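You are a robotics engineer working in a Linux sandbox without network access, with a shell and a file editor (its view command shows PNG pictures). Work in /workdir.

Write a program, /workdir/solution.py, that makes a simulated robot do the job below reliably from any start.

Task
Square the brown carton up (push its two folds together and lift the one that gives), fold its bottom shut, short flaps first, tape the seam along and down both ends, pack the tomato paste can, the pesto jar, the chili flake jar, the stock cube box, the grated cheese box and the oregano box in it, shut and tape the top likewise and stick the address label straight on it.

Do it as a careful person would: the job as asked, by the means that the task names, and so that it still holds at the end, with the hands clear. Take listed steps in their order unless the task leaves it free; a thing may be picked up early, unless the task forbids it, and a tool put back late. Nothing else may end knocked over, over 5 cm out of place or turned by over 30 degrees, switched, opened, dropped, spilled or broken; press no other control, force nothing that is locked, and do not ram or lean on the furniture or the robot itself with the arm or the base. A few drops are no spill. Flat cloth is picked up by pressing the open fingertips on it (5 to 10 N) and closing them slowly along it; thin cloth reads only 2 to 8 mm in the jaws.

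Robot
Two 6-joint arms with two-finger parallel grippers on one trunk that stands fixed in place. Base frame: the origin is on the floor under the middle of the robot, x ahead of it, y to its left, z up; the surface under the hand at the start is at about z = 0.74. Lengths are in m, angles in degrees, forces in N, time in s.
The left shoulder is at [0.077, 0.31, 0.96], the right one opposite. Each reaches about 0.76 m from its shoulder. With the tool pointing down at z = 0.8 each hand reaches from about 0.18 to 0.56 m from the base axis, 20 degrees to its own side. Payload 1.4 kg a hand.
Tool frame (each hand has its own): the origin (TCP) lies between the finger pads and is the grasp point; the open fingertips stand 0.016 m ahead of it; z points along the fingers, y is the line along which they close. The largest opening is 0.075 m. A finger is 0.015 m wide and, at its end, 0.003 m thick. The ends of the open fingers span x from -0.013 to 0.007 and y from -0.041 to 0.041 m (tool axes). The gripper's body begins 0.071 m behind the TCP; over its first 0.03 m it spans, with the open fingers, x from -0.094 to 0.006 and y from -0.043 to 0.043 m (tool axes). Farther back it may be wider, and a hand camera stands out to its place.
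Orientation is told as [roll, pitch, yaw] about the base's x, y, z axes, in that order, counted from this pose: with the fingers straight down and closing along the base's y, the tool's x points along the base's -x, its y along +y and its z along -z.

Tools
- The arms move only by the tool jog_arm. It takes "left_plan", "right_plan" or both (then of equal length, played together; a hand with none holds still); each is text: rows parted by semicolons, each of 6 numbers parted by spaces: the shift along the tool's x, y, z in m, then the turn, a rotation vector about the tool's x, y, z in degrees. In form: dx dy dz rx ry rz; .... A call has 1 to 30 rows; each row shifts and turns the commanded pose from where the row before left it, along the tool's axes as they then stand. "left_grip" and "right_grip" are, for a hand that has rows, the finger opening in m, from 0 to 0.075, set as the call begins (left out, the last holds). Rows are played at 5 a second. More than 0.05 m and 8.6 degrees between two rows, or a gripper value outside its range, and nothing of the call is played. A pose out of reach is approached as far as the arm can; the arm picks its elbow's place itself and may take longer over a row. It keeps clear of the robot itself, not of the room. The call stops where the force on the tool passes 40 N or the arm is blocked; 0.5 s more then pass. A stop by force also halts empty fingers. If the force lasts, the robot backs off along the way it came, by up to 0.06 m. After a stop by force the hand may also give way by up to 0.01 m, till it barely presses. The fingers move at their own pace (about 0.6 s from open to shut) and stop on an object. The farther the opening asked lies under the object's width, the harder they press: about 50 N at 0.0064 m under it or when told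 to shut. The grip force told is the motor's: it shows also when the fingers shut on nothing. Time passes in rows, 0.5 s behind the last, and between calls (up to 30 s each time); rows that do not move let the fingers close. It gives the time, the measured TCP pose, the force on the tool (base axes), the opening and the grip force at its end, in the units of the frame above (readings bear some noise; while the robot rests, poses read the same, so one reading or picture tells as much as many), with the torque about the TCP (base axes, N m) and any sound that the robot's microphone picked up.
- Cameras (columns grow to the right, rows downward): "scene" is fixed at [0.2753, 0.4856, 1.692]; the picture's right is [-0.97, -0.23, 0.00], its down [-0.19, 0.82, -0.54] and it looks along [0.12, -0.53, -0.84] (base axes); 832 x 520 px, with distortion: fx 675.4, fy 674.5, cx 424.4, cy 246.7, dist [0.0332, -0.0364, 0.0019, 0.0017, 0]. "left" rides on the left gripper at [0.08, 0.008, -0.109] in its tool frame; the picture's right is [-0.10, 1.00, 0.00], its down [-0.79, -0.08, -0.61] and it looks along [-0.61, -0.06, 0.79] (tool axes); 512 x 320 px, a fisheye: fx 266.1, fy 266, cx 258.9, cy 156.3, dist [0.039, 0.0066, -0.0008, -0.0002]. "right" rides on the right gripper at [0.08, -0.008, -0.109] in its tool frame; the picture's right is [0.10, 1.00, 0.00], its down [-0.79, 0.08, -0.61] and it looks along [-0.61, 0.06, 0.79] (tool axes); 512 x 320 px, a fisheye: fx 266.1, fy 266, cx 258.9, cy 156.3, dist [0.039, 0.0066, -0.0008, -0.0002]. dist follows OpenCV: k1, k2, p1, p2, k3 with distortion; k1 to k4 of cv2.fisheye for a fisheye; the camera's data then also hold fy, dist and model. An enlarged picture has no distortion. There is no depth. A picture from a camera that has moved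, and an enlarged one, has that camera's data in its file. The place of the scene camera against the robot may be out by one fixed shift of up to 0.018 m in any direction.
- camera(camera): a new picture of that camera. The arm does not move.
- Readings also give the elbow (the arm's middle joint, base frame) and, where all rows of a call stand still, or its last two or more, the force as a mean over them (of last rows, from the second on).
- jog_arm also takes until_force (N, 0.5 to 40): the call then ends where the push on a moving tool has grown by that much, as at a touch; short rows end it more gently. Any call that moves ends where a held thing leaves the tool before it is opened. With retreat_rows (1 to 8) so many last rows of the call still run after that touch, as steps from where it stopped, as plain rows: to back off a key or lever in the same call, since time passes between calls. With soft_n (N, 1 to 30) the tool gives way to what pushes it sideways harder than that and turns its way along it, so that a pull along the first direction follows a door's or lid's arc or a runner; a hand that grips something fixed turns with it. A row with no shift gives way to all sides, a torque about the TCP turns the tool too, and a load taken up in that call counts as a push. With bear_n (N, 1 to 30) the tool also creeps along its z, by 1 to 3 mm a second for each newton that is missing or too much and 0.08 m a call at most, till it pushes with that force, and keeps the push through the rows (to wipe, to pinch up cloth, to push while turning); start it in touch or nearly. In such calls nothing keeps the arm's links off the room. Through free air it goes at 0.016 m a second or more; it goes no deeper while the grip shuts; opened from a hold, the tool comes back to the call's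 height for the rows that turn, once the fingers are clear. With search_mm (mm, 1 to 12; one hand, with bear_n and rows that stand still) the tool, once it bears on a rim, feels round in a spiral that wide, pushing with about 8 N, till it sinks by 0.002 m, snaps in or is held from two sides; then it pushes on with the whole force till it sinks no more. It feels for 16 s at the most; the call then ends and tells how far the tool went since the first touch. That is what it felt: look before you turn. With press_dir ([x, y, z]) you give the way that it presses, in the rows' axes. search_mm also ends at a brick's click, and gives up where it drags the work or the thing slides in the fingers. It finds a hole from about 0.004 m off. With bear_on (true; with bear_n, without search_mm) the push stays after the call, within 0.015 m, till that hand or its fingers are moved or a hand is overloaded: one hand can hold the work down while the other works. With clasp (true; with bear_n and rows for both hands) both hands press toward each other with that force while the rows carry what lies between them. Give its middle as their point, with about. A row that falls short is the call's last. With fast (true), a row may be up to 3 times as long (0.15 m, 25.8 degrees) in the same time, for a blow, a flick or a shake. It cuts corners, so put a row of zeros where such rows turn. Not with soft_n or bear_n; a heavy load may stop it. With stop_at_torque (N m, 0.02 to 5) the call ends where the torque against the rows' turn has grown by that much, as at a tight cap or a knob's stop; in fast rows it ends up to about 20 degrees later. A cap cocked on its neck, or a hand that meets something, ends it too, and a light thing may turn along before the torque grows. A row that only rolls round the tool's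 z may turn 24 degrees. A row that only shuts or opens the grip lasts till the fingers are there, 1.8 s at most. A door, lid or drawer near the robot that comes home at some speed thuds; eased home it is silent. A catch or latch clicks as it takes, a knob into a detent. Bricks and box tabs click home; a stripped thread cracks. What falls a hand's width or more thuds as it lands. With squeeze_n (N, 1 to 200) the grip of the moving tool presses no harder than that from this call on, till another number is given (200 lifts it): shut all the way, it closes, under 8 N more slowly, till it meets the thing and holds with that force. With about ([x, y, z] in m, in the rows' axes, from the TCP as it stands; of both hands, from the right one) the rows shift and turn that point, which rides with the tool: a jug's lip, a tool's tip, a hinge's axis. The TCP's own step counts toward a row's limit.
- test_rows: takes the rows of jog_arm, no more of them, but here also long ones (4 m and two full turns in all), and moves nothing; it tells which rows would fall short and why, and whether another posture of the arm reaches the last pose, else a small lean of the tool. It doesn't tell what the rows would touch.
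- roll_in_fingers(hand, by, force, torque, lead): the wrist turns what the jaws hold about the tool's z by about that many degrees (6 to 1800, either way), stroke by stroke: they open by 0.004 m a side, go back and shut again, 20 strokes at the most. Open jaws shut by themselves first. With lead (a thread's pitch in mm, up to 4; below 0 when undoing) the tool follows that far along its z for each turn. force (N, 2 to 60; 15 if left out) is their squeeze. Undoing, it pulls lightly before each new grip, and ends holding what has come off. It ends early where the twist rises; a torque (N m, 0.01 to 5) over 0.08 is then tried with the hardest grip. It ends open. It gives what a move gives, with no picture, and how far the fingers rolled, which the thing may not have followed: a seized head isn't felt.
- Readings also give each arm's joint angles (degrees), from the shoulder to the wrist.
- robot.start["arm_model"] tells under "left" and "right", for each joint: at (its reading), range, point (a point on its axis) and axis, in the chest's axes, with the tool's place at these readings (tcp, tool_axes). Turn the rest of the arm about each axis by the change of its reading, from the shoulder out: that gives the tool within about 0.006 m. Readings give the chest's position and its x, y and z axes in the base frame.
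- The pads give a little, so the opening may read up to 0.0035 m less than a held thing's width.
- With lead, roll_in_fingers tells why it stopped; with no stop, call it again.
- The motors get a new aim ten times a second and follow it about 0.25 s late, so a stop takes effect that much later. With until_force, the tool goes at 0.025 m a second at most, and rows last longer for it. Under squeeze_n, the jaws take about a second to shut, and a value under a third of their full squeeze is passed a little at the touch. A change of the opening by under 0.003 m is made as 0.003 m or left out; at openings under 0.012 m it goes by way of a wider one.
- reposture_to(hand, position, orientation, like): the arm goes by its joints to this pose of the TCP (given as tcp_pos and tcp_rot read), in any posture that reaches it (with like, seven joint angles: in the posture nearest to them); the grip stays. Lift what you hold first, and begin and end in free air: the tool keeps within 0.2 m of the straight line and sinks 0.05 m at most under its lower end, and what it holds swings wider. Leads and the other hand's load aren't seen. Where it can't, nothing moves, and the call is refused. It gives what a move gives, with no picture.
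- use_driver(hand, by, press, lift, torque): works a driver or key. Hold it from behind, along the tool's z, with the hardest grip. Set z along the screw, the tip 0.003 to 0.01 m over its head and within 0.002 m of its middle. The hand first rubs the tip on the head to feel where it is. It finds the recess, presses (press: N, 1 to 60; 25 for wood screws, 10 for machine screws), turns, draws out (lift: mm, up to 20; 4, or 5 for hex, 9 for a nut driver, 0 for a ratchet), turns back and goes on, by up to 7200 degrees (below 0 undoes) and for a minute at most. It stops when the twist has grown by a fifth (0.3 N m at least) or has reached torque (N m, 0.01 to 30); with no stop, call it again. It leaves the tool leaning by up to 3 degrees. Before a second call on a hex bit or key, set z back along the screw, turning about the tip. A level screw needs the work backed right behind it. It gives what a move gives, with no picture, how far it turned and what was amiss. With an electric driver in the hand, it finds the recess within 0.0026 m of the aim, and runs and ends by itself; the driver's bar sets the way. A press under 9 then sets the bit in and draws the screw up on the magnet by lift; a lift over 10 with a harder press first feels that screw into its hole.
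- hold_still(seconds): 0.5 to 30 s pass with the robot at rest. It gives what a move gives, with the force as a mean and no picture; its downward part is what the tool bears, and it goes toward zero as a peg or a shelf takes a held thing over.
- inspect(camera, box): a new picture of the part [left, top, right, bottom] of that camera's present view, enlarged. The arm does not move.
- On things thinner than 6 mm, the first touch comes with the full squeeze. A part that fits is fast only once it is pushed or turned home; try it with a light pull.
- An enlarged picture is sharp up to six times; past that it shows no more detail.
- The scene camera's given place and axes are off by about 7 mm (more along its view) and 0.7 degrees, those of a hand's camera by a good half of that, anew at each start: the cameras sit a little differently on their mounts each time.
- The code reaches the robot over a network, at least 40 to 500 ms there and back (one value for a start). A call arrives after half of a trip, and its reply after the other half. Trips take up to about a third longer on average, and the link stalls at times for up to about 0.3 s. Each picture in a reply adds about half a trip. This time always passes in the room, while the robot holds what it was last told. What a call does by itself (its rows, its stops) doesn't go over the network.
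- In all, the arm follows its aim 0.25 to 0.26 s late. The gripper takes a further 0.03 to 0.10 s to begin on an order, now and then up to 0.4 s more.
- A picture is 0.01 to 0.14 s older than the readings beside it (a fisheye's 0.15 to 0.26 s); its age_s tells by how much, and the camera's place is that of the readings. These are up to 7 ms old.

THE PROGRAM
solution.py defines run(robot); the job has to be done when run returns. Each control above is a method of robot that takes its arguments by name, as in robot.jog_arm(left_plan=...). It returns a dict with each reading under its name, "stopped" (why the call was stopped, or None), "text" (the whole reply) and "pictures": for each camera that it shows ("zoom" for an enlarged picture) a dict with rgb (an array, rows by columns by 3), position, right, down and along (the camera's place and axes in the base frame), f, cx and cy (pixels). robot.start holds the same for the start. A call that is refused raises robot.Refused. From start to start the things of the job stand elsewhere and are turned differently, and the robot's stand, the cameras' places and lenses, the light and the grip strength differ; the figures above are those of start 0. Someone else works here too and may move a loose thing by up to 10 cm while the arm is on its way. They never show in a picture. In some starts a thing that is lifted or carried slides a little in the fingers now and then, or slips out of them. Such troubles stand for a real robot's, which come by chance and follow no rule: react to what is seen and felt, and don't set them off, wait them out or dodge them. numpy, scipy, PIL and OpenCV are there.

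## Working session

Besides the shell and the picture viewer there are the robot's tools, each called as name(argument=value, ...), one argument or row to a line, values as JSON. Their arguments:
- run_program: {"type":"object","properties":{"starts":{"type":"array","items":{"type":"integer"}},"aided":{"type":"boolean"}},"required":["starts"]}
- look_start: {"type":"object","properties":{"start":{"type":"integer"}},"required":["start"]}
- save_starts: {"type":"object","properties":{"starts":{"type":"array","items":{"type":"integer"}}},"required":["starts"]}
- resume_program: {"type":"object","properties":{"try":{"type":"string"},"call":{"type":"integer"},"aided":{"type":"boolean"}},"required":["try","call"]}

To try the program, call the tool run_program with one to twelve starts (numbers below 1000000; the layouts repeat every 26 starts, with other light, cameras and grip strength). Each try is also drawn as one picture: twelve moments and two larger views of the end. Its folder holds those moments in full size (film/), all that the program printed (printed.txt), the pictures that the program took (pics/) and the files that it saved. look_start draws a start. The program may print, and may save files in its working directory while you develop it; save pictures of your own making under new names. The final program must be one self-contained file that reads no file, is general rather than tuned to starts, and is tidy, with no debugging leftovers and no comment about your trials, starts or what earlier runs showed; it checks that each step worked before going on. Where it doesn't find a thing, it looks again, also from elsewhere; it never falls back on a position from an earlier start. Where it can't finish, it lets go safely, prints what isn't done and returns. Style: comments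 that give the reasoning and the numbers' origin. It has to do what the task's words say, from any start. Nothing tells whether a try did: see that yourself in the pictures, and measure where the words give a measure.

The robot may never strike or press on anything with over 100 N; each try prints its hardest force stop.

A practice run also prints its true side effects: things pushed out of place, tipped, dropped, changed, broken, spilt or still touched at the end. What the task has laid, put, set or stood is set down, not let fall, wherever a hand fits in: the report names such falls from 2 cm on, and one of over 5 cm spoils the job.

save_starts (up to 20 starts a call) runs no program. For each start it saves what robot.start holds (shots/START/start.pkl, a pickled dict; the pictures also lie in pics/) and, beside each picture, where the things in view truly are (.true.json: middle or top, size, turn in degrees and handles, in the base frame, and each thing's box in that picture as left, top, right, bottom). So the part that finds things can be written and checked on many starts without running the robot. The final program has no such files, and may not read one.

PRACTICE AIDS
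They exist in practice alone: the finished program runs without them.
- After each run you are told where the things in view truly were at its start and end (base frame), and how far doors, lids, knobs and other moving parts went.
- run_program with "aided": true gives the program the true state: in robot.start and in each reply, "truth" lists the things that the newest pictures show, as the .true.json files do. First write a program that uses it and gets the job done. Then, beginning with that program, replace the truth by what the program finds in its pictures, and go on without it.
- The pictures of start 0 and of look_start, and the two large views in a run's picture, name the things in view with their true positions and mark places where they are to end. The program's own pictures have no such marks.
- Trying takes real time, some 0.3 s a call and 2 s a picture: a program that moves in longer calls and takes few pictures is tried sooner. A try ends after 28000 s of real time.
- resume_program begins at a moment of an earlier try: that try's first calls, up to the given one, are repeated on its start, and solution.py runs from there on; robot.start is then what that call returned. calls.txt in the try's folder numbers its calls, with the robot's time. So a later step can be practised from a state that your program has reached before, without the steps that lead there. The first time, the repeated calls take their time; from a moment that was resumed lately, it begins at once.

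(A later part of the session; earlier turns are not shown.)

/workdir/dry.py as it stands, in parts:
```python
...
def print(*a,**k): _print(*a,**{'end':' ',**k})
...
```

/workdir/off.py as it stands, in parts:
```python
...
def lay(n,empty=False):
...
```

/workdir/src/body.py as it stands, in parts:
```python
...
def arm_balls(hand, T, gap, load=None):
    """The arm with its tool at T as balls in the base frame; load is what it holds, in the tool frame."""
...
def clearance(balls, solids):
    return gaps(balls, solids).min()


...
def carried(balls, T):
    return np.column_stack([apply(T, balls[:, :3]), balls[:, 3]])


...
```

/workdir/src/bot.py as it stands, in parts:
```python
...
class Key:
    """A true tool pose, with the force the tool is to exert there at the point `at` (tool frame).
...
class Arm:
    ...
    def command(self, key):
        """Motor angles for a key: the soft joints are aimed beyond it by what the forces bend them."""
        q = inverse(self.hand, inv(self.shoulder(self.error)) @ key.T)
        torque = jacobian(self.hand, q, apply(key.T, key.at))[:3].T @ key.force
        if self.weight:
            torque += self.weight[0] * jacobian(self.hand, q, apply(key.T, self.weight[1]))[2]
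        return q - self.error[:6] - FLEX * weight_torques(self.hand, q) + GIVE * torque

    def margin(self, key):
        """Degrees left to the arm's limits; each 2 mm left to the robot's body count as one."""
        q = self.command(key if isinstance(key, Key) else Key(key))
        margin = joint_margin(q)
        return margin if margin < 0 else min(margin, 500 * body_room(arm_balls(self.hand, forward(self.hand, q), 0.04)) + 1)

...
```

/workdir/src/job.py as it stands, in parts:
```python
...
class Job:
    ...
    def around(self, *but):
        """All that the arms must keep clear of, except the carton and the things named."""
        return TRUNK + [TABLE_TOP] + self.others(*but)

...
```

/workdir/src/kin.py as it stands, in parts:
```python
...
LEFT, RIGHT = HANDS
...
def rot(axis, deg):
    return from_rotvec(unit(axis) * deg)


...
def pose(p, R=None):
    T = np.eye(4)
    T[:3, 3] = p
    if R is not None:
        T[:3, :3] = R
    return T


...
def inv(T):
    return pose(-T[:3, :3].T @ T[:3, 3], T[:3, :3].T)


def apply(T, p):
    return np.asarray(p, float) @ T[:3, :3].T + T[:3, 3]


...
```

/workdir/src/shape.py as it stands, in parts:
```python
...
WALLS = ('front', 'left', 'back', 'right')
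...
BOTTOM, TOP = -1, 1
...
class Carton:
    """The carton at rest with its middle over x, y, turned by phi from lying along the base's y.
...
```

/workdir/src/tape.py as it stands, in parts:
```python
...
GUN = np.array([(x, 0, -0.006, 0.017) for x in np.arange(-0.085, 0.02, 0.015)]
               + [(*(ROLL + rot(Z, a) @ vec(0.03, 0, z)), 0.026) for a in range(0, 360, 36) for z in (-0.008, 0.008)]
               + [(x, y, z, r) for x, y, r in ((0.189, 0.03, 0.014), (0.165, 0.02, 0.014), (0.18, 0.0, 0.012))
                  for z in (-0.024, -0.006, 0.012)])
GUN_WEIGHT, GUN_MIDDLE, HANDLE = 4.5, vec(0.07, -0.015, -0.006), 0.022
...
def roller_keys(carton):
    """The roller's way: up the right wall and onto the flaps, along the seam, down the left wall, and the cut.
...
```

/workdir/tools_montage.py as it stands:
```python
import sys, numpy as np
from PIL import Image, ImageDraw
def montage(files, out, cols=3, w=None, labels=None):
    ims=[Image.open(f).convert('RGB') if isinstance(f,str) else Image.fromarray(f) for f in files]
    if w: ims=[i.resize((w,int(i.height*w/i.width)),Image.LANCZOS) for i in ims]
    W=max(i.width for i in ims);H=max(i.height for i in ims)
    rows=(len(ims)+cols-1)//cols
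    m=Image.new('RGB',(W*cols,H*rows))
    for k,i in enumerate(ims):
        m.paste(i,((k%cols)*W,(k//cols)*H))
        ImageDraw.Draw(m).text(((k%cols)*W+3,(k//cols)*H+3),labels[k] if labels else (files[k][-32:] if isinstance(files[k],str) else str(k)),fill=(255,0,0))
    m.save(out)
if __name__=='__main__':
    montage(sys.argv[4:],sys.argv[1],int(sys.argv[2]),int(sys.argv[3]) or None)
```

```bash
cd /workdir && cat > tmp/p3.py <<'E'
exec(open('/workdir/off.py').read())
job=lay(7,True); right=job.arms[RIGHT]
b3={(w,BOTTOM):90.0 for w in WALLS}
def ch(m): return '-' if m<=0 else str(min(9,int(m*10)))
def mer(C,tilt,why=False):
    grip=pose(NO_SHIFT,rot(Y,-tilt)); right.weight=(GUN_WEIGHT,apply(inv(grip),GUN_MIDDLE))
    up,along,down,cut=roller_keys(C)
    probes=[up[0], up[2], up[6], up[-1], along[3], along[7], along[-1], down[3], down[-2], cut[4], cut[-1]]
    probes=[Key(k.T@grip,k.force,apply(inv(grip),k.at)) for k in probes]
    m=[right.margin(k)/8 for k in probes]
    if why: return [(i,np.rint(right.command(probes[i])),round(m[i],1)) for i in np.argsort(m)[:1]]
    if min(m)<0: return min(m)
    return min(m+[clearance(arm_balls(RIGHT,k.T,HANDLE,carried(GUN,inv(grip))),job.around())/0.012 for k in probes])
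k=int(sys.argv[1])*2+1
for tilt in (-20,-10,0,10,20,30):
    print('turns',k,'tilt',tilt)
    for y in (-0.18,-0.12,-0.06,0):
        print('%5.2f '%y+' '.join(''.join(ch(mer(Carton((x,y,phi),k,90,b3),tilt)) for x in (0.38,0.42,0.46,0.5,0.54)) for phi in (-20,-10,0,10,20,30,40)))
if k==3:
  for p in ((0.42,-0.12,20),(0.5,-0.12,20),(0.42,-0.06,0),(0.5,-0.12,0),(0.46,-0.06,20)): print(p,mer(Carton(p,3,90,b3),0,True))
E
export OMP_NUM_THREADS=1; (python3 tmp/p3.py 0 > tmp/a.txt 2>&1 & python3 tmp/p3.py 1 > tmp/b.txt 2>&1; wait); paste tmp/a.txt tmp/b.txt; grep -n "LIMITS\|RANGE" src/kin.py | head -4
```

```text
turns 1 tilt -20	turns 3 tilt -20
-0.18 ----- ----- ----- -0597 -5999 -9999 --59-	-0.18 ----- ----- ----- -0599 ---49 ----- -----
-0.12 ----- ----- ----- ----- -3999 -4999 --690	-0.12 ----- ----- ----- --2-- ---79 ----- -----
-0.06 ----- ----- ----- ----- ----- --199 --295	-0.06 ----- ----- ----- ----- ----- ----- -----
 0.00 ----- ----- ----- ----- ----- ----- ---05	 0.00 ----- ----- ----- ----- ----- ----- -----
turns 1 tilt -10	turns 3 tilt -10
-0.18 ----- ----- 16990 69999 99999 -9999 --999	-0.18 ----- -0--- 06992 --499 ----9 ----- -----
-0.12 ----- ----- ----- 49994 79999 -7999 --899	-0.12 ----- ----- -1--- --796 ----9 ----- -----
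-0.06 ----- ----- ----- ----- --998 -1999 --799	-0.06 ----- ----- ----- ----- ----9 ----- -----
 0.00 ----- ----- ----- ----- ----- ---99 --199	 0.00 ----- ----- ----- ----- ----- ----- -----
turns 1 tilt 0	turns 3 tilt 0
-0.18 2---- 899-- 99999 99999 99999 -9999 -----	-0.18 ----- --9-- -9999 ---99 ----9 ----- -----
-0.12 ----- 1---- 9990- 99999 99999 -9999 --899	-0.12 ----- ----- -49-- --199 ----9 ----- -----
-0.06 ----- ----- ----- -980- -5999 -7999 --999	-0.06 ----- ----- ----- --3-- ----9 ----- -----
 0.00 ----- ----- ----- ----- --60- ---99 --799	 0.00 ----- ----- ----- ----- ----- ----- -----
turns 1 tilt 10	turns 3 tilt 10
-0.18 --0-- -0992 19999 99999 67999 ----1 -----	-0.18 ----- ----- ----- ----- ----- ----- -----
-0.12 ----- ----- -9995 99999 99999 -7899 -----	-0.12 ----- ----- ----- ----- ----4 ----- -----
-0.06 ----- ----- -3--- 69997 69999 -9999 --899	-0.06 ----- ----- ----- ----- ----3 ----- -----
 0.00 ----- ----- ----- ----- --999 -1999 --999	 0.00 ----- ----- ----- ----- ----3 ----- -----
turns 1 tilt 20	turns 3 tilt 20
-0.18 ----- ----- ----- ----- ----- ----- -----	-0.18 ----- ----- ----- ----- ----- ----- -----
-0.12 ----- ----- ----- ----- ----0 ----- -----	-0.12 ----- ----- ----- ----- ----- ----- -----
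-0.06 ----- ----- ----- ----- ----1 ----6 -----	-0.06 ----- ----- ----- ----- ----- ----- -----
 0.00 ----- ----- ----- ----- ----2 ---18 --047	 0.00 ----- ----- ----- ----- ----- ----- -----
turns 1 tilt 30	turns 3 tilt 30
-0.18 ----- ----- ----- ----- ----- ----- -----	-0.18 ----- ----- ----- ----- ----- ----- -----
-0.12 ----- ----- ----- ----- ----- ----- -----	-0.12 ----- ----- ----- ----- ----- ----- -----
-0.06 ----- ----- ----- ----- ----- ----- -----	-0.06 ----- ----- ----- ----- ----- ----- -----
 0.00 ----- ----- ----- ----- ----- ----- -----	 0.00 ----- ----- ----- ----- ----- ----- -----
	(0.42, -0.12, 20) [(np.int64(8), array([ 79.,  63.,  98., -71., 155., -79.]), np.float64(-2.8))]
	(0.5, -0.12, 20) [(np.int64(8), array([ 70.,  65.,  91., -68., 145., -80.]), np.float64(-0.7))]
	(0.42, -0.06, 0) [(np.int64(8), array([ 71., 116., -21.,  -5., 167., -78.]), np.float64(-2.9))]
	(0.5, -0.12, 0) [(np.int64(8), array([ 62.,  97.,  18., -26., 158., -79.]), np.float64(-0.1))]
	(0.46, -0.06, 20) [(np.int64(8), array([ 76.,  72.,  73., -56., 152., -80.]), np.float64(-2.6))]
```

```bash
cd /workdir && cat exp/g1.py && cat src/survey.py
```

```text
GOODS = {
    'stock cube box': ((66, 42, 30), (-70, -32, 13, 35, 18)),
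    'grated cheese box': ((60, 45, 58), (-73, 30, -4, 35, 15)),
    'tomato paste can': ((53, 0, 62), (69, -42, -33, -20, 0)),
    'pesto jar': ((54, 0, 66), (46, 30, 18, -12, 0)),
    'oregano box': ((56, 36, 50), (4, -28, 3, 7, -4)),
    'chili flake jar': ((42, 0, 70), (-12, 27, -3, 6, 0))}
FLOOR = TABLE + 2 * BOARD

def half_of(name):
    return np.array(GOODS[name][0]) / 2000

def grip_on(solid, azimuth, lean, offset=0.0):
    T, half = solid
    R = rot(Z, azimuth)
    return pose(T[:3, 3] + (half[2] - 0.005) * Z + offset * R[:, 0], R @ rot(Y, lean) @ np.diag([1.0, -1.0, -1.0]))

def yaw_of(T):
    return math.degrees(math.atan2(T[1, 0], T[0, 0]))

def slot(job, name, change=(0, 0, 0, 0)):
    carton = job.carton @ pose([-WIDTH / 2 * math.cos(math.radians(job.shear)), 0, 0])
    s, w, yaw, lean, offset = GOODS[name][1]
    Q, half = rot(Z, heading(carton) + 90), half_of(name)
    yaw = heading(carton) + 90 + yaw + change[2]
    solid = pose(vec(*carton[:2, 3], FLOOR + half[2]) + Q @ vec(s / 1000 + change[0], w / 1000 + change[1], 0), rot(Z, yaw)), half
    return solid, grip_on(solid, yaw, lean + change[3], offset / 1000)

def sides(job):
    return [p for i, p in enumerate(job.panels()) if i % 3 != 1]

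def true_goods(job):
    job.bot.call('camera',camera='left'); now=job.bot.now; job.bot.call('camera',camera='scene'); job.bot.now={**now,**job.bot.now}
    for n in GOODS:
        if n not in job.bot.now or 'g' in job.bot.robot.__dict__ and n in job.things: continue
        t=job.bot.truth[n]; job.things[n]=(pose(t['centre'],rot(Z,t['yaw'])),half_of(n))
def goodsrep(job,n):
    t=job.bot.truth[n]; Q=rot(Z,heading(job.carton)+90)
    print('   ',n,'in carton',mm((vec(*t['centre'])-job.carton[:3,3])@Q),'foot',t['foot_top_z'][0],'yaw %.0f'%wrap(t['yaw']-heading(job.carton)-90,180),'tilt',t['tilt'],'fresh',n in job.bot.now)

def width_in(solid, T):
    F, half = solid
    return 2 * half[0] if half[1] == 0 else 2 * np.abs(T[:3, 1] @ F[:3, :3]) @ half

def best_grip(job, name, grips):
    arm, solid = job.arms[LEFT], job.things[name]
    solids = job.around(name, 'goods board') + job.panels()
    def cost(T):
        return strain(arm, T) + strain(arm, shifted(T, 0.02 * Z)) + crowding(arm_balls(LEFT, T, min(OPEN, width_in(solid, T) + 0.022)), solids[:2] + solids[3:])
    T = min(grips, key=cost)
    return T, cost(T)

def pick(job, name, choose):
    bot, arm = job.bot, job.arms[LEFT]
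    for attempt in range(6):
        solid = job.things[name]
        T, c = best_grip(job, name, choose(solid))
        print('pick cost %.2f az %.0f margin %.0f' % (c, yaw_of(T), arm.margin(T)))
        if c > 1.0:
            return None
        width = width_in(solid, T)
        gap = min(OPEN, width + 0.022)
        down = way_up(arm, T, gap, None, job.around() + job.panels(), 0.866 - T[2, 3])[::-1]
        job.travel({LEFT: down[0]}, {LEFT: gap})
        before = dict(job.things); true_goods(job)
        if max(np.linalg.norm(before[n][0][:3, 3] - job.things[n][0][:3, 3]) for n in GOODS) > 0.004:
            print('moved'); continue
        bot.move({LEFT: down[1:-2]})
        bot.steer({LEFT: [Key(k) for k in down[-2:]]})
        bot.move({LEFT: [arm.goal]}, {LEFT: 0.0}, rest=5, squeeze_n=20)
        print('gap %.4f of %.4f' % (arm.gap, width), bot.reply['left_finger_force'])
        if abs(arm.gap - width) < 0.004:
            break
        bot.move({LEFT: [arm.goal]}, {LEFT: gap}, rest=4); bot.move({LEFT: down[::-1]}); true_goods(job)
    del job.things[name]
    arm.load = carried(skin(solid), inv(T))
    arm.weight = (1.0, apply(inv(T), solid[0][:3, 3]))
    bot.move({LEFT: way_up(arm, T, width, arm.load, job.around('goods board') + job.panels(), 0.09)[1:]})
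    return solid, T

def put(job, name, solid, T, solids, rise):
    bot, arm = job.bot, job.arms[LEFT]
    width = width_in(solid, T)
    down = way_up(arm, T, width, arm.load, solids, rise)[::-1]
    up = way_up(arm, T, width + 0.007, None, solids + [solid], rise)
    print('down', [(round(arm.margin(k)), round(1000*clearance(arm.balls(k,width), solids))) for k in down])
    print('up', [(round(arm.margin(k)), round(1000*clearance(arm_balls(LEFT,k,width+0.007), solids))) for k in up])
    job.travel({LEFT: down[0]})
    bot.move({LEFT: down[1:-5]})
    bot.steer({LEFT: [Key(k) for k in down[-5:]]})
    print('gap %.4f' % arm.gap)
    arm.load = arm.weight = None
    bot.move({LEFT: [arm.goal]}, {LEFT: width + 0.007}, rest=3)
    bot.move({LEFT: up[1:]})
    job.things[name] = solid

def pack(job,first=0):
    for n in list(GOODS)[first:]: t=job.bot.truth[n]; job.things[n]=(pose(t['centre'],rot(Z,t['yaw'])),half_of(n))
    arm = job.arms[LEFT]; vacated = []
    for n, name in list(enumerate(GOODS))[first:]:
        true_goods(job); true_carton(job)
        solid = job.things[name]
        later = [slot(job, other)[0] for other in list(GOODS)[n + 1:]]
        solids = TRUNK + [job.things[other] for other in list(GOODS)[:n]] + sides(job)
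        def cost(x):
            there, T = slot(job, name, x)
            return (crowding(arm_balls(LEFT, T, width_in(there, T) + 0.006, carried(skin(there), inv(T))), solids)
                    + (crowding(skin(there), later) if later else 0) + strain(arm, T))
        change = least(cost, (0.004, 0.004, 5, 4))
        there, T = slot(job, name, change)
        lean, offset = GOODS[name][1][3] + change[3], GOODS[name][1][4] / 1000
        def direct(solid): return [grip_on(solid, yaw_of(solid[0]) + a, lean, offset) for a in range(0, 360, 10 if solid[1][1] == 0 else 180)]
        def any_grip(solid): return [grip_on(solid, yaw_of(solid[0]) + a, l) for a in range(0, 360, 10 if solid[1][1] == 0 else 90) for l in range(0, 46, 5)]
        print(name, 'cost %.2f' % cost(change))
        got = pick(job, name, direct)
        if got is None:
            spot = min(vacated, key=lambda p: math.hypot(p[0] - 0.06, p[1] - 0.3))
            solid, G = pick(job, name, any_grip)
            d = (spot - solid[0][:3, 3]) * [1, 1, 0]
            put(job, name, (shifted(solid[0], d), solid[1]), shifted(G, d), job.around('goods board') + job.panels(), 0.07)
            got = pick(job, name, direct)
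        vacated.append(got[0][0][:3, 3])
        put(job, name, there, T, solids, 0.2)
        true_goods(job); true_carton(job); goodsrep(job, name); print('    wanted', mm((there[0][:3,3]-job.carton[:3,3])@rot(Z,heading(job.carton)+90)))


HEEL = vec(-0.095, 0, -0.042)
def plan_top(job):
    u = job.carton[:3, 0] * np.sign(job.carton[1, 0]); ahead = np.cross(u, Z)
    far = 'back' if job.carton[:3, 1] @ ahead > 0 else 'front'; near = 'front' if far == 'back' else 'back'
    top = job.carton[:3, 3] + (HEIGHT / 2 - BOARD / 2) * Z
    at = (vec(-0.005, 0, 0.016) + HEEL) / 2
    L, Rr = job.arms[LEFT], job.arms[RIGHT]
    def flap(w, a): return job.flap_touch(w, TOP, a, 0).boxes[3 * WALLS.index(w) + 2]
    def hold(w, lean, h, f=0.0): return key_at(top + w * ahead + h * Z, rot(Z, heading(job.carton) + 90) @ rot(X, lean) @ rot(Y, -39) @ np.diag([1.0, -1.0, -1.0]), at, -f * Z)
    sweep = [flap(far, a) for a in (0, 15, 30, 42)] + [flap(near, -8)]
    def merit(v): return min(min(clearance(Rr.balls(hold(*v, h).T, 0), sweep) / 0.015, Rr.margin(hold(*v, h, 12)) / 12) for h in (-0.012, 0.05))
    best = max(itertools.product(np.arange(-0.04, 0, 0.005), range(-24, 1, 4)), key=merit)
    def holder(h, f=0.0): return hold(*best, h, f)
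    shorts = dict(job.flaps)
    job.flaps['left', TOP] = job.flaps['right', TOP] = 92
    angles = vec(0, 4, 10, 17, 25, 33, 42, 52, 62, 72, 82, 90)
    touches = job.flap_pushes(far, TOP, angles, 0.015 * u)
    for t in touches[:7]: t.avoid = np.vstack([Rr.balls(holder(h).T, 0) for h in (-0.012, 0.04)])
    touches[-1].boxes = touches[-1].boxes + [flap(near, a) for a in (30, 50, 70)]
    touches[-1].force = -12 * Z
    lk, m1 = fingertip_keys(L, touches, job.around(), (0, 0.3, 0.6), slant=(-20, 90), near=0.025)
    job.flaps[far, TOP] = 90
    pushes = job.flap_pushes(near, TOP, 90 * np.linspace(0, 1, 10) ** 1.25, -0.015 * u)
    for t in pushes: t.avoid = L.balls(lk[-1].T, 0)
    rk, m2 = fingertip_keys(Rr, pushes, job.around(), (0, 0.3, 0.6), slant=(-20, 90), near=0.025)
    print(mm(job.carton[:2,3]), 'phi %.0f'%heading(job.carton), 'holder', best, 'merits %.2f %.2f %.2f' % (merit(best), m1, m2), lk[0].T[:3, 2], lk[-1].T[:3, 2])
    job.flaps = shorts
    return holder, lk, touches, rk, pushes, far, near

def close_top(job):
    bot = job.bot
    holder, lk, touches, rk, pushes, far, near = plan_top(job)
    job.travel({RIGHT: holder(0.11).T, LEFT: eased(lk[0], -0.016 * touches[0].push).T}, {RIGHT: 0.0, LEFT: 0.0})
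    bot.move({RIGHT: [holder(0.05)]})
    bot.steer({RIGHT: [holder(0.045), holder(0.03, 3), holder(0.015, 5.5), holder(0, 7), holder(-0.009, 8), holder(-0.009, 8)]})
    spy(job, True)
    job.flaps['left', TOP] = job.flaps['right', TOP] = 92
    bot.steer({LEFT: lk[:7]}); spy(job, True)
    job.flaps[far, TOP] = 42
    bot.move({RIGHT: [holder(0.0, 5), holder(0.02), holder(0.11)]}); spy(job, True)
    job.travel({RIGHT: eased(rk[0], -0.016 * pushes[0].push).T})
    bot.steer({LEFT: lk[6:]}); spy(job, True)
    job.flaps[far, TOP] = 90
    bot.steer({RIGHT: rk})
    spy(job, True); bot.wait(8)
    bot.move({LEFT: [eased(k) for k in lk[:5:-1]] + [eased(lk[6], -0.016 * touches[6].push)], RIGHT: [eased(k) for k in rk[:4:-1]] + [eased(rk[5], -0.016 * pushes[5].push)]})
    job.flaps[far, TOP] = job.flaps[near, TOP] = 54


GUN_TOPS = [part(0.085, 0.027, 0.805, 0.073, 0, RED), part(-0.037, 0, 0.793, 0.127, 0.0215, RED)]      # core and handle
LABEL_TOPS = [part(0, 0, 0.815, 0.114, 0.076, WHITE), part(0.03, 0, 0.815, 0.106, 0.114, DARK)]        # label and feeder


def calibrate_arms(job):
    """Look at the flat carton from six postures of each arm, and fit the arms' errors to its outline."""
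    bot = job.bot
    job.travel({h: arm.goal.T for h, arm in job.arms.items()}, {h: OPEN for h in HANDS})
    job.park(*HANDS)
    views = [bot.picture(camera) for camera in ('scene', *HANDS)]
    for attempt in range(3):
        try:
            if attempt:
                views = []
                for hand in HANDS:
                    views += job.look(hand, area((0.3, -0.35), (0.6, 0.2), TABLE), 1 + attempt, distance=0.4)
                    job.park(hand)
            middle, views = Carton(find_flat_carton(views)).middle, []
            for hand, arm in job.arms.items():
                frames = [T for T in lookouts(arm, middle, -Z, (0.27, 0.4), 40 + 5 * attempt)[attempt::3]
                          if is_free(arm, T, job.around(), job.arms[OTHER[hand]].balls())]
                for T in spread_out(hand, frames, 6):
                    job.travel({hand: T}, rest=2)
                    views.append(bot.picture(hand))
                job.park(hand)
            job.carton = Carton(calibrate(bot, views, find_flat_carton(views)))
            return views
        except Trouble as trouble:
            print('Looking again:', trouble)
    raise Trouble('the flat carton cannot be made out')


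def find_gun(job, views, low=(0.2, -0.8), high=(0.62, -0.3)):
    """It lies on its side at the right, its handle to the outside."""
    T = job.seek(RIGHT, 'tape gun', views, GUN_TOPS, low, high, range(40, 141, 5), enough=0.4)
    job.gun = refine(views, GUN_TOPS, T)[0] @ pose(NO_SHIFT, np.diag([1.0, -1.0, -1.0]))
    job.gun[2, 3] = GUN_HEIGHT
    job.things.update(gun_solids(job.gun))


def find_label(job, views, low=(0.4, -0.7), high=(0.78, -0.1)):
    """Its free edge points roughly at the robot."""
    T = job.seek(RIGHT, 'label', views, LABEL_TOPS, low, high, range(-60, 61, 5))
    T = refine(views, LABEL_TOPS, T)[0]
    job.label = T @ pose((-LABEL_LENGTH / 2, 0, LABEL_HEIGHT - T[2, 3]))
    job.things['feeder'] = job.label @ pose((0.082, 0, -0.0375)), vec(0.06, 0.059, 0.0375)
    job.things['label'] = job.label @ pose((0.015, 0, 0)), vec(0.015, LABEL_WIDTH / 2, 0.002)


def find_board(job, hand, name, views, size, middle, reach, angles):
    T = job.seek(hand, name, views, [part(0, 0, BOARD_TOP, *size, WOOD)], middle - reach, middle + reach, angles, enough=0.2)
    job.things[name] = shifted(T, (TABLE + BOARD_TOP) / 2 * Z), vec(*size, BOARD_TOP - TABLE) / 2


def survey(job):
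    """Calibrate the arms and find all that matters on the table."""
    earlier = calibrate_arms(job)
    views = {}
    for hand, low, high in ((RIGHT, (0.25, -0.72), (0.7, -0.25)), (LEFT, (0.28, 0.08), (0.72, 0.48))):
        views[hand] = [v for v in earlier if v.hand == hand]
        views[hand] += job.look(hand, area(low, high, TABLE + 0.05), 4, distance=0.33)
        job.park(hand)
    both = views[LEFT] + views[RIGHT]
    # The table's edge runs across in front of the robot, and the card leans back from its foot 0.5 m behind that.
    job.table_edge = job.seek(LEFT, 'edge of the table', both, [part(0, 0, TABLE, 0, 0.9)], (0.15, -0.12), (0.42, -0.08))[0, 3]
    foot = job.seek(LEFT, 'instruction card', both, [part(0, 0, TABLE + 0.002, 0, 0.42)],
                    (job.table_edge + 0.42, -0.3), (job.table_edge + 0.57, 0.2), range(-20, 21, 2), enough=0.45)
    job.things['card'] = foot @ pose(TABLE * Z, rot(Y, 25)) @ pose((0.02, 0, 0.15)), vec(0.02, 0.22, 0.15)
    job.park(LEFT)
    find_gun(job, views[RIGHT])
    find_label(job, views[RIGHT])
    find_board(job, RIGHT, 'gun board', views[RIGHT], (0.33, 0.15), apply(job.gun, (0.05, -0.016, 0))[:2], 0.11,
               yaw_of(job.gun) + np.arange(-32, 33, 4))
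    job.park(RIGHT)
    find_goods(job, views[LEFT], (0.25, 0.0), (0.75, 0.55))
    find_board(job, LEFT, 'goods board', views[LEFT], (0.29, 0.2), np.mean([job.things[n][0][:2, 3] for n in GOODS], 0), 0.05,
               range(-32, 33, 4))
    del job.things['clutter']
```

```bash
cd /workdir && cat src/body.py | sed -n 1,97p && cat src/find.py
```

```text
OPEN = 0.075
TIP = vec(0.001, 0, 0.016)          # middle of the fingertips' end edge, tool frame


def finger_balls():
    """One finger as small balls (x, y outward from its pad, z, radius), measured on enlarged pictures."""
    balls = []
    for z in (0.0145, 0.008, 0.0, -0.008, -0.016, -0.024, -0.032, -0.04, -0.048):
        rear = np.interp(-z, (-0.016, 0.015, 0.03, 0.042), (-0.005, -0.04, -0.06, -0.095))
        thick = np.interp(-z, (-0.016, 0.045), (0.003, 0.024))
        for x in np.linspace(0.007, rear, int((0.007 - rear) / 0.009) + 2):
            radius = thick * np.interp(x, (rear, 0.007), (0.6, 1)) / 2
            balls.append((np.clip(x, rear + radius, 0.007 - radius), radius, z, radius))
    return np.array(balls)


FINGER = finger_balls()
# Rail plate, motor, the camera's stalk and the camera (tool frame).
PALM = np.array([(x, y, -0.067, 0.013) for x in np.linspace(-0.083, -0.005, 6) for y in np.linspace(-0.03, 0.03, 5)]
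                + [(-0.044, 0, z, 0.032) for z in np.arange(-0.1, -0.17, -0.015)]
                + [(x, 0, -0.125, 0.007) for x in np.arange(-0.005, 0.07, 0.01)]
                + [(0.08, 0, -0.115, 0.019)])
# Link number, place in the zero posture (y from the arm's plane) and radius; last the wrist motor's flat end.
LINKS = np.array([(1, 0.08, 0, 1.05, 0.05), (1, 0.08, 0, 1.14, 0.05), (2, 0.08, 0, 1.224, 0.055), (2, 0.14, 0, 1.28, 0.045),
                  (2, 0.2, 0, 1.284, 0.042), (2, 0.26, 0, 1.284, 0.042), (3, 0.325, 0, 1.284, 0.048), (3, 0.36, 0, 1.32, 0.035),
                  (4, 0.399, 0, 1.284, 0.036), (3, 0.399, 0, 1.325, 0.032), (3, 0.399, 0, 1.345, 0.032)]
                 + [(3, *(rot(Z, a) @ vec(0.021, 0, 0) + (0.399, 0, 1.365)), 0.012) for a in range(0, 360, 45)])


@functools.lru_cache(64)
def hand_balls(gap):
    fingers = [FINGER * [1, s, 1, 1] + [0, s * gap / 2, 0, 0] for s in (-1, 1)]
    return np.vstack(fingers + [PALM])


def arm_balls(hand, T, gap, load=None):
    """The arm with its tool at T as balls in the base frame; load is what it holds, in the tool frame."""
    frames = np.array(link_frames(hand, inverse(hand, T))[0])[LINKS[:, 0].astype(int)]
    places = np.einsum('nij,nj->ni', frames[:, :3, :3], LINKS[:, 1:4] + 0.3 * SIDE[hand] * Y) + frames[:, :3, 3]
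    links = np.column_stack([places, LINKS[:, 4]])
    riding = hand_balls(gap) if load is None else np.vstack([hand_balls(gap), load])
    return np.vstack([links, carried(riding, T)])


def box(centre, size, yaw=0.0):
    return pose(centre, rot(Z, yaw)), np.asarray(size, float) / 2


def gaps(balls, solids):
    """Distance of each ball (columns) from each solid (rows); negative where they overlap.

    A solid is (pose, half sizes): a box, or with no second size a cylinder about its z.
    """
    frames, half = np.array([T for T, _ in solids]), np.array([h for _, h in solids])
    d = np.abs((balls[None, :, :3] - frames[:, None, :3, 3]) @ frames[:, :3, :3])
    turned_ones = half[:, 1] == 0
    d[turned_ones, :, 0] = np.hypot(d[turned_ones, :, 0], d[turned_ones, :, 1])
    d[turned_ones, :, 1] = -1
    d -= half[:, None]
    return np.linalg.norm(np.maximum(d, 0), axis=2) + np.minimum(d.max(2), 0) - balls[:, 3]


def distances(balls, solids):
    return gaps(balls, solids).min(0)


def clearance(balls, solids):
    return gaps(balls, solids).min()


def skin(solid):
    """A solid's upright sides as balls without size."""
    T, half = solid
    ring = np.array([rot(Z, a)[:2, 0] for a in range(0, 360, 15)])
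    ring = ring * half[0] if half[1] == 0 else ring / np.abs(ring).max(1, keepdims=True) * half[:2]
    return np.array([(*apply(T, (*p, z)), 0.0) for p in ring for z in (-half[2], 0, half[2])])


def carried(balls, T):
    return np.column_stack([apply(T, balls[:, :3]), balls[:, 3]])


def apart(a, b):
    """Least distance between two sets of balls."""
    return (cdist(a[:, :3], b[:, :3]) - a[:, 3:] - b[:, 3]).min()


# The robot's shelf and the posts that its arms stand on, each with the margin that the robot itself keeps.
SHELF = box((-0.03, 0, 0.829), (0.396, 0.856, 0.078))
POSTS = [(pose((0.06, 0.3 * s, 0.935)), vec(0.072, 0, 0.076)) for s in SIDE.values()]


def body_room(balls):
    """How much nearer to its own body the robot would let an arm come."""
    return min(clearance(balls[2:], [SHELF]), clearance(balls[6:], POSTS), apart(balls[len(LINKS):], balls[:3]))


# Colours as the cameras show them: log red / green, log blue / green and log green, then the spread of each.
RED, WHITE, DARK, WOOD = (1.15, -0.27, 4, 0.35, 0.3, 1), (0.08, -0.1, 5.4, 0.13, 0.15, 0.4), (0.1, -0.05, 4.1, 0.15, 0.15, 0.5), \
    (0.27, -0.47, 5.05, 0.1, 0.18, 0.5)
YELLOW, GREEN, ORANGE, BLUE = (0.15, -1.2, 5.4, 0.15, 0.55, 0.4), (-0.34, -0.55, 4.7, 0.2, 0.25, 0.6), \
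    (0.46, -1.15, 5.05, 0.16, 0.4, 0.4), (-0.1, 0.45, 4.3, 0.2, 0.3, 0.9)
METAL = (0.18, -0.2, 5.2, 0.2, 0.25, 0.6)


def likeness(rgb, colour):
    r, g, b = np.moveaxis(np.log(rgb + 8), -1, 0)
    return np.exp(-0.5 * (((np.stack([r - g, b - g, g], -1) - colour[:3]) / colour[3:]) ** 2).sum(-1))


def part(x, y, top, length, width, colour=None):
    """A flat top in its thing's frame; with no width a disc, with no length a mere edge."""
    return (pose((x, y, top)), vec(length, width, 0) / 2), colour


def evidence(views, grid, height, colour):
    """What the views agree on at that height: edges (their direction as a doubled angle) and that colour."""
    maps, weights = 0.0, 0.0
    for view in views:
        rgb, visible = grid.lay(view, height)
        gx, gy = (cv2.Sobel(np.log(rgb + 8), -1, a, b, scale=0.125) for a, b in ((0, 1), (1, 0)))
        xx, xy, yy = (gx * gx).sum(2), (gx * gy).sum(2), (gy * gy).sum(2)
        strength = xx + yy + 0.05 ** 2
        away = np.linalg.norm(grid.xy - view.T[:2, 3], axis=2) ** 2 + (view.T[2, 3] - height) ** 2
        weight = cv2.erode(visible.astype(np.uint8), None) * (view.T[2, 3] - height) / away ** 2
        maps = maps + weight * np.array([(xx - yy) / strength, 2 * xy / strength, likeness(rgb, colour) if colour else 0 * xx])
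        weights = weights + weight
    return (maps / (weights + 1.0)).astype(np.float32)


def find(views, parts, low, high, angles=(0,), taken=(), cell=0.002):
    """Score (edges times colour, 1 at best) and pose of a thing whose origin lies between low and high."""
    size = max(np.linalg.norm(T[:2, 3]) + np.linalg.norm(half) for (T, half), _ in parts) + 2 * cell
    grid, n = Grid(np.subtract(low, size), np.add(high, size), cell), int(size / cell)
    maps = [evidence(views, grid, T[2, 3], colour) for (T, _), colour in parts]
    allowed = np.all((grid.xy >= low) & (grid.xy <= high), -1)
    if taken:
        spots = np.column_stack([grid.xy.reshape(-1, 2), np.tile([TABLE + 0.01, 0], (allowed.size, 1))])
        allowed &= distances(spots, taken).reshape(allowed.shape) > 0.012
    best = (-np.inf, None)
    for angle in angles:
        score = 0.0
        for ((T, half), colour), layers in zip(parts, maps):
            points, out = ring(half, cell / 2)
            cells = np.rint((points + T[:3, 3]) @ rot(Z, angle)[:2].T / cell).astype(int) + n
            doubled = 2 * (np.arctan2(out[:, 1], out[:, 0]) + math.radians(angle))
            kernels = np.zeros((3, 2 * n + 1, 2 * n + 1), np.float32)
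            for kernel, values in zip(kernels, (np.cos(doubled), np.sin(doubled))):
                np.add.at(kernel, tuple(cells.T), values / len(cells))
            cv2.fillConvexPoly(kernels[2], cv2.convexHull(cells[:, ::-1].astype(np.int32)), 1)
            kernels[2] /= kernels[2].sum()
            cosines, sines, filled = (cv2.filter2D(m, -1, k) for m, k in zip(layers, kernels))
            score = score + (cosines + sines) * (np.sqrt(np.abs(filled)) if colour else 1) / len(parts)
        i = np.unravel_index(np.argmax(np.where(allowed, score, -np.inf)), allowed.shape)
        best = max(best, (score[i], pose((*grid.xy[i], 0), rot(Z, angle))), key=first)
    return best


def refine(views, parts, T):
    """The pose fitted to the tops' edges (its z is how much higher they lie), and the share of edges found."""
    def moved(x):
        return pose(T[:3, 3] + x[:3], rot(Z, x[3]) @ T[:3, :3])

    x, _, shares = fit_outline(views, lambda x: ([(moved(x) @ F, half) for (F, half), _ in parts], [v.T for v in views]),
                               np.zeros(4), (0.004, 0.004, 0.003, 4), (4, 3), any_edge, rims)
    return moved(x), max(shares)
```

```bash
cd /workdir && cat exp/h3.py && cat exp/h4.py
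```

```text
def lab(job):
    t=job.bot.now.get('address label'); print('label',t and {k:v for k,v in t.items() if k not in('box','name')},'gap',job.arms[RIGHT].gap,'F',mm(exerted(job.arms[RIGHT]),1))
def run(robot):
    job=load(robot,'081_start7','taped'); bot=job.bot; VERBOSE_JOB[0]=job; arm=job.arms[RIGHT]; VERBOSE.add('steer')
    t=bot.truth['address label']; E=pose(t['centre'],rot(Z,t['yaw']+90))@pose((-0.057,0,0))
    u,ah=sideways(job.carton); P=pose(job.carton[:3,3]+HALF[2]*Z-0.075*u-0.042*ah,rot(Z,heading(job.carton)+90))
    for side in ():
        for p in (15,20,25,30,35,40):
            T=pinch(E,p,side); Q=pinch(shifted(P,0.006*Z),p,side)
            print(side,p,'m %.0f %.0f'%(arm.margin(T),arm.margin(pinch(E@pose((-0.05,0,0)),p,side))),mm([clearance(arm.balls(T,0.02),job.around('label feeder')),clearance(arm.balls(pinch(E@pose((-0.04,0,0)),p,side),0.02),job.around('label feeder'))]),'put m %.0f'%arm.margin(Q),mm([clearance(arm.balls(Q,0.004),job.around()+job.panels())]))
    side,p=SIDE_,PITCH_
    job.travel({RIGHT:pinch(E@pose((-0.035,0,0.015)),p,side)},{RIGHT:0.022},rest=2); bot.picture(RIGHT)
    bot.steer({RIGHT:[Key(pinch(E@pose((x,0,0)),p,side)) for x in (-0.025,-0.02,-0.008,0)]},step=0.01); zoom(job,E[:3,3]+0.02*X,0.07,RIGHT)
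    bot.move({RIGHT:[arm.goal]},{RIGHT:0.0},rest=4); zoom(job,E[:3,3]+0.02*X,0.07,RIGHT); lab(job)
    for d in ((-0.004,0,0.01),(-0.012,0,0.03),(-0.03,0,0.06),(-0.05,0,0.1)):
        bot.move({RIGHT:[pinch(E@pose(d),p,side)]},step=0.006); bot.picture(RIGHT); lab(job)
    zoom(job,apply(arm.tool(),(0,0,0.06)),0.09,RIGHT); zoom(job,apply(arm.tool(),(0,0,0.04)),0.12); save(job,'label')
SIDE_,PITCH_=1,32
def lab(job,pic=True):
    if pic: job.bot.call('camera',camera='scene')
    t=job.bot.now.get('address label'); u,ah=sideways(job.carton)
    if t: d=vec(*t['centre'])-job.carton[:3,3]; print('label',mm([d@u,d@ah,d[2]]),'yaw %.1f'%wrap(t['yaw']-heading(job.carton),180),t['tilt'],t['foot_top_z'],'gap',job.arms[RIGHT].gap)
def run(robot):
    job=load(robot,'083_start7','label'); bot=job.bot; VERBOSE_JOB[0]=job; arm=job.arms[RIGHT]; L=job.arms[LEFT]; VERBOSE.add('steer')
    u,ah=sideways(job.carton); P=pose(job.carton[:3,3]+(HALF[2]+0.001)*Z-0.075*u-0.042*ah,rot(Z,heading(job.carton)+70)); u=P[:3,0]
    p,side=35,1
    def at(x,z,p=p): return pinch(P@pose((x,0,z)),p,side)
    arm.load=np.array([(0,0,z,0.03) for z in (0.05,0.09)])
    job.travel({RIGHT:at(0.035,0.11)},rest=2); arm.load=None; lab(job)
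    bot.steer({RIGHT:[Key(at(x,z)) for x,z in ((0.035,0.095),(0.035,0.085),(0.034,0.075))]},step=0.01); lab(job)
    bot.steer({RIGHT:[Key(at(x,z)) for x,z in ((0.026,0.06),(0.017,0.045),(0.01,0.03),(0.006,0.018))]},step=0.01); lab(job); zoom(job,apply(P,(0.057,0,0)),0.12)
    t=Touch(apply(P,(0.07,0,0)),-Z,-7*Z,job.panels()); t.avoid=arm.balls()
    (k,),m=fingertip_keys(L,[t],job.around()); print(m)
    job.travel({LEFT:eased(k,0.03*Z).T},{LEFT:0.0}); bot.move({LEFT:[eased(k,-0.002*Z),k]},step=0.008); lab(job)
    bot.move({RIGHT:[at(0.006,0.018)]},{RIGHT:0.012},rest=3); lab(job); zoom(job,apply(P,(0.057,0,0)),0.12)
    bot.move({RIGHT:[at(-0.01,0.02),at(-0.03,0.03),at(-0.04,0.06)]},step=0.005); lab(job); zoom(job,apply(P,(0.057,0,0)),0.12)
    job.park(RIGHT)
    for x in (0.05,0.025,0.008,0.1):
        k2=Key(shifted(k.T,(x-0.07)*u),k.force,k.at)
        bot.move({LEFT:[eased(L.goal),eased(L.goal,0.015*Z),eased(k2,0.015*Z),eased(k2,-0.002*Z),k2]},step=0.008); lab(job)
    bot.move({LEFT:[eased(L.goal),eased(L.goal,0.04*Z)]})
    look(job,LEFT,apply(P,(0.057,0,0)),vec(0.5,-0.6,-0.6),0.22,0.12); lab(job,False); true_carton(job)
    job.park(LEFT); save(job,'done')
```

View /workdir/start0/pics/000_scene.png

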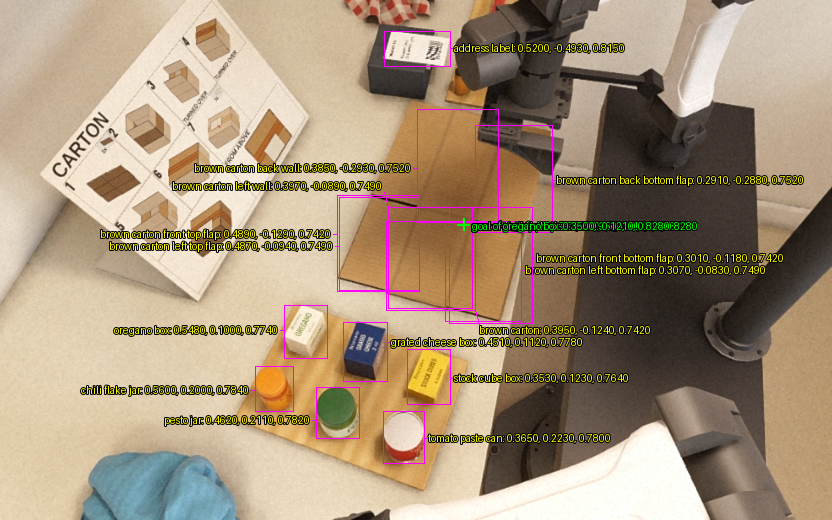

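```bash
cd /workdir; ls runs/084_start7 runs/084_start7/pics | head -40; ls *.png tmp/*.png | head -30
```

```text
runs/084_start7:
calls.txt
ck_done.pkl
film
film.png
out.txt
pics
printed.txt
solution.py

runs/084_start7/pics:
671_zoom.json
671_zoom.png
673_scene.json
673_scene.png
677_scene.json
677_scene.png
682_scene.json
682_scene.png
683_scene.json
683_scene.png
684_zoom.json
684_zoom.png
687_scene.json
687_scene.png
689_scene.json
689_scene.png
690_scene.json
690_scene.png
691_zoom.json
691_zoom.png
693_scene.json
693_scene.png
694_scene.json
694_scene.png
695_zoom.json
695_zoom.png
698_scene.json
698_scene.png
700_scene.json
tmp/film.png
tmp/m.png
tmp/m1.png
tmp/m2.png
tmp/m_032_start50.png
tmp/m_032_start7.pngls: cannot access '*.png': No such file or directory
```

```bash
cd /workdir && ls runs/00[1-3]*/pics/*zoom*.png | head -20; grep -n "inspect" runs/001*/solution.py runs/002*/solution.py | head
```

```text
ls: cannot access 'runs/00[1-3]*/pics/*zoom*.png': No such file or directory
grep: runs/001*/solution.py: No such file or directory
grep: runs/002*/solution.py: No such file or directory
```

```bash
cd /workdir && ls runs | head -8; ls runs/*/pics/*zoom*.png | head -8; cat dev.py | head -30
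```

```text
003_start1
004_start1
005_start24
006_start23
007_start24
008_start24
009_start24
010_start24
runs/004_start1/pics/003_zoom.png
runs/004_start1/pics/004_zoom.png
runs/004_start1/pics/005_zoom.png
runs/004_start1/pics/006_zoom.png
runs/004_start1/pics/007_zoom.png
runs/004_start1/pics/008_zoom.png
runs/004_start1/pics/009_zoom.png
runs/005_start24/pics/004_zoom.png
import sys, os, json, pickle, glob
sys.path.insert(0,'/workdir')
exec(open('/workdir/src/kin.py').read()); exec(open('/workdir/src/cam.py').read())
for _f in ('shape','fit','body','bot','see','find'): exec(open(f'/workdir/src/{_f}.py').read())
from PIL import Image, ImageDraw
from tools_montage import montage
np.set_printoptions(precision=4,suppress=True,linewidth=170)
def loadview(f):
    d=json.load(open(f[:-4]+'.json')); d['rgb']=np.array(Image.open(f).convert('RGB')); return View(d)
def q6(r,h):
    q=r[h+'_joint angles']; return np.array(q[:2]+q[3:])
def truth0(s):
    T={}
    for c in ('scene','left','right'):
        for t in json.load(open(f'/workdir/shots/{s%26}/pics/000_{c}.true.json'))['things']: T[t['name']]=t
    return T
def last(n=1):
    return sorted(glob.glob('/workdir/runs/*'),key=lambda f:int(os.path.basename(f).split('_')[0]))[-n]

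def overlay(V,cam,boxes,scale=1):
    im=cv2.resize(V.rgb,None,fx=scale,fy=scale,interpolation=cv2.INTER_CUBIC).copy()
    o,l,px,n=outline(V,cam,boxes,0.005)
    for p in px: cv2.circle(im,tuple(np.rint((p+0.5)*scale-0.5).astype(int)),1,(0,255,0),-1)
    return im
def sheet(ims,cols,out='/workdir/tmp/m.png'):
    h=max(i.shape[0] for i in ims); w=max(i.shape[1] for i in ims); rows=-(-len(ims)//cols)
    S=np.zeros((rows*h,cols*w,3),np.uint8)
    for k,i in enumerate(ims): S[k//cols*h:k//cols*h+i.shape[0],k%cols*w:k%cols*w+i.shape[1]]=i
    Image.fromarray(S).save(out)
CAL={**pickle.load(open('/workdir/tmp/cal_a.pkl','rb')),**pickle.load(open('/workdir/tmp/cal_b.pkl','rb'))}
```

```bash
cd /workdir && python3 -c "
import cv2,numpy as np
ims=[cv2.resize(cv2.imread('runs/004_start1/pics/%03d_zoom.png'%i),(208,130)) for i in range(3,10)]
cv2.imwrite('tmp/m.png',np.vstack([np.hstack(ims[:4]),np.hstack(ims[4:]+[ims[0]*0])]))"
```

```text
(no output)
```

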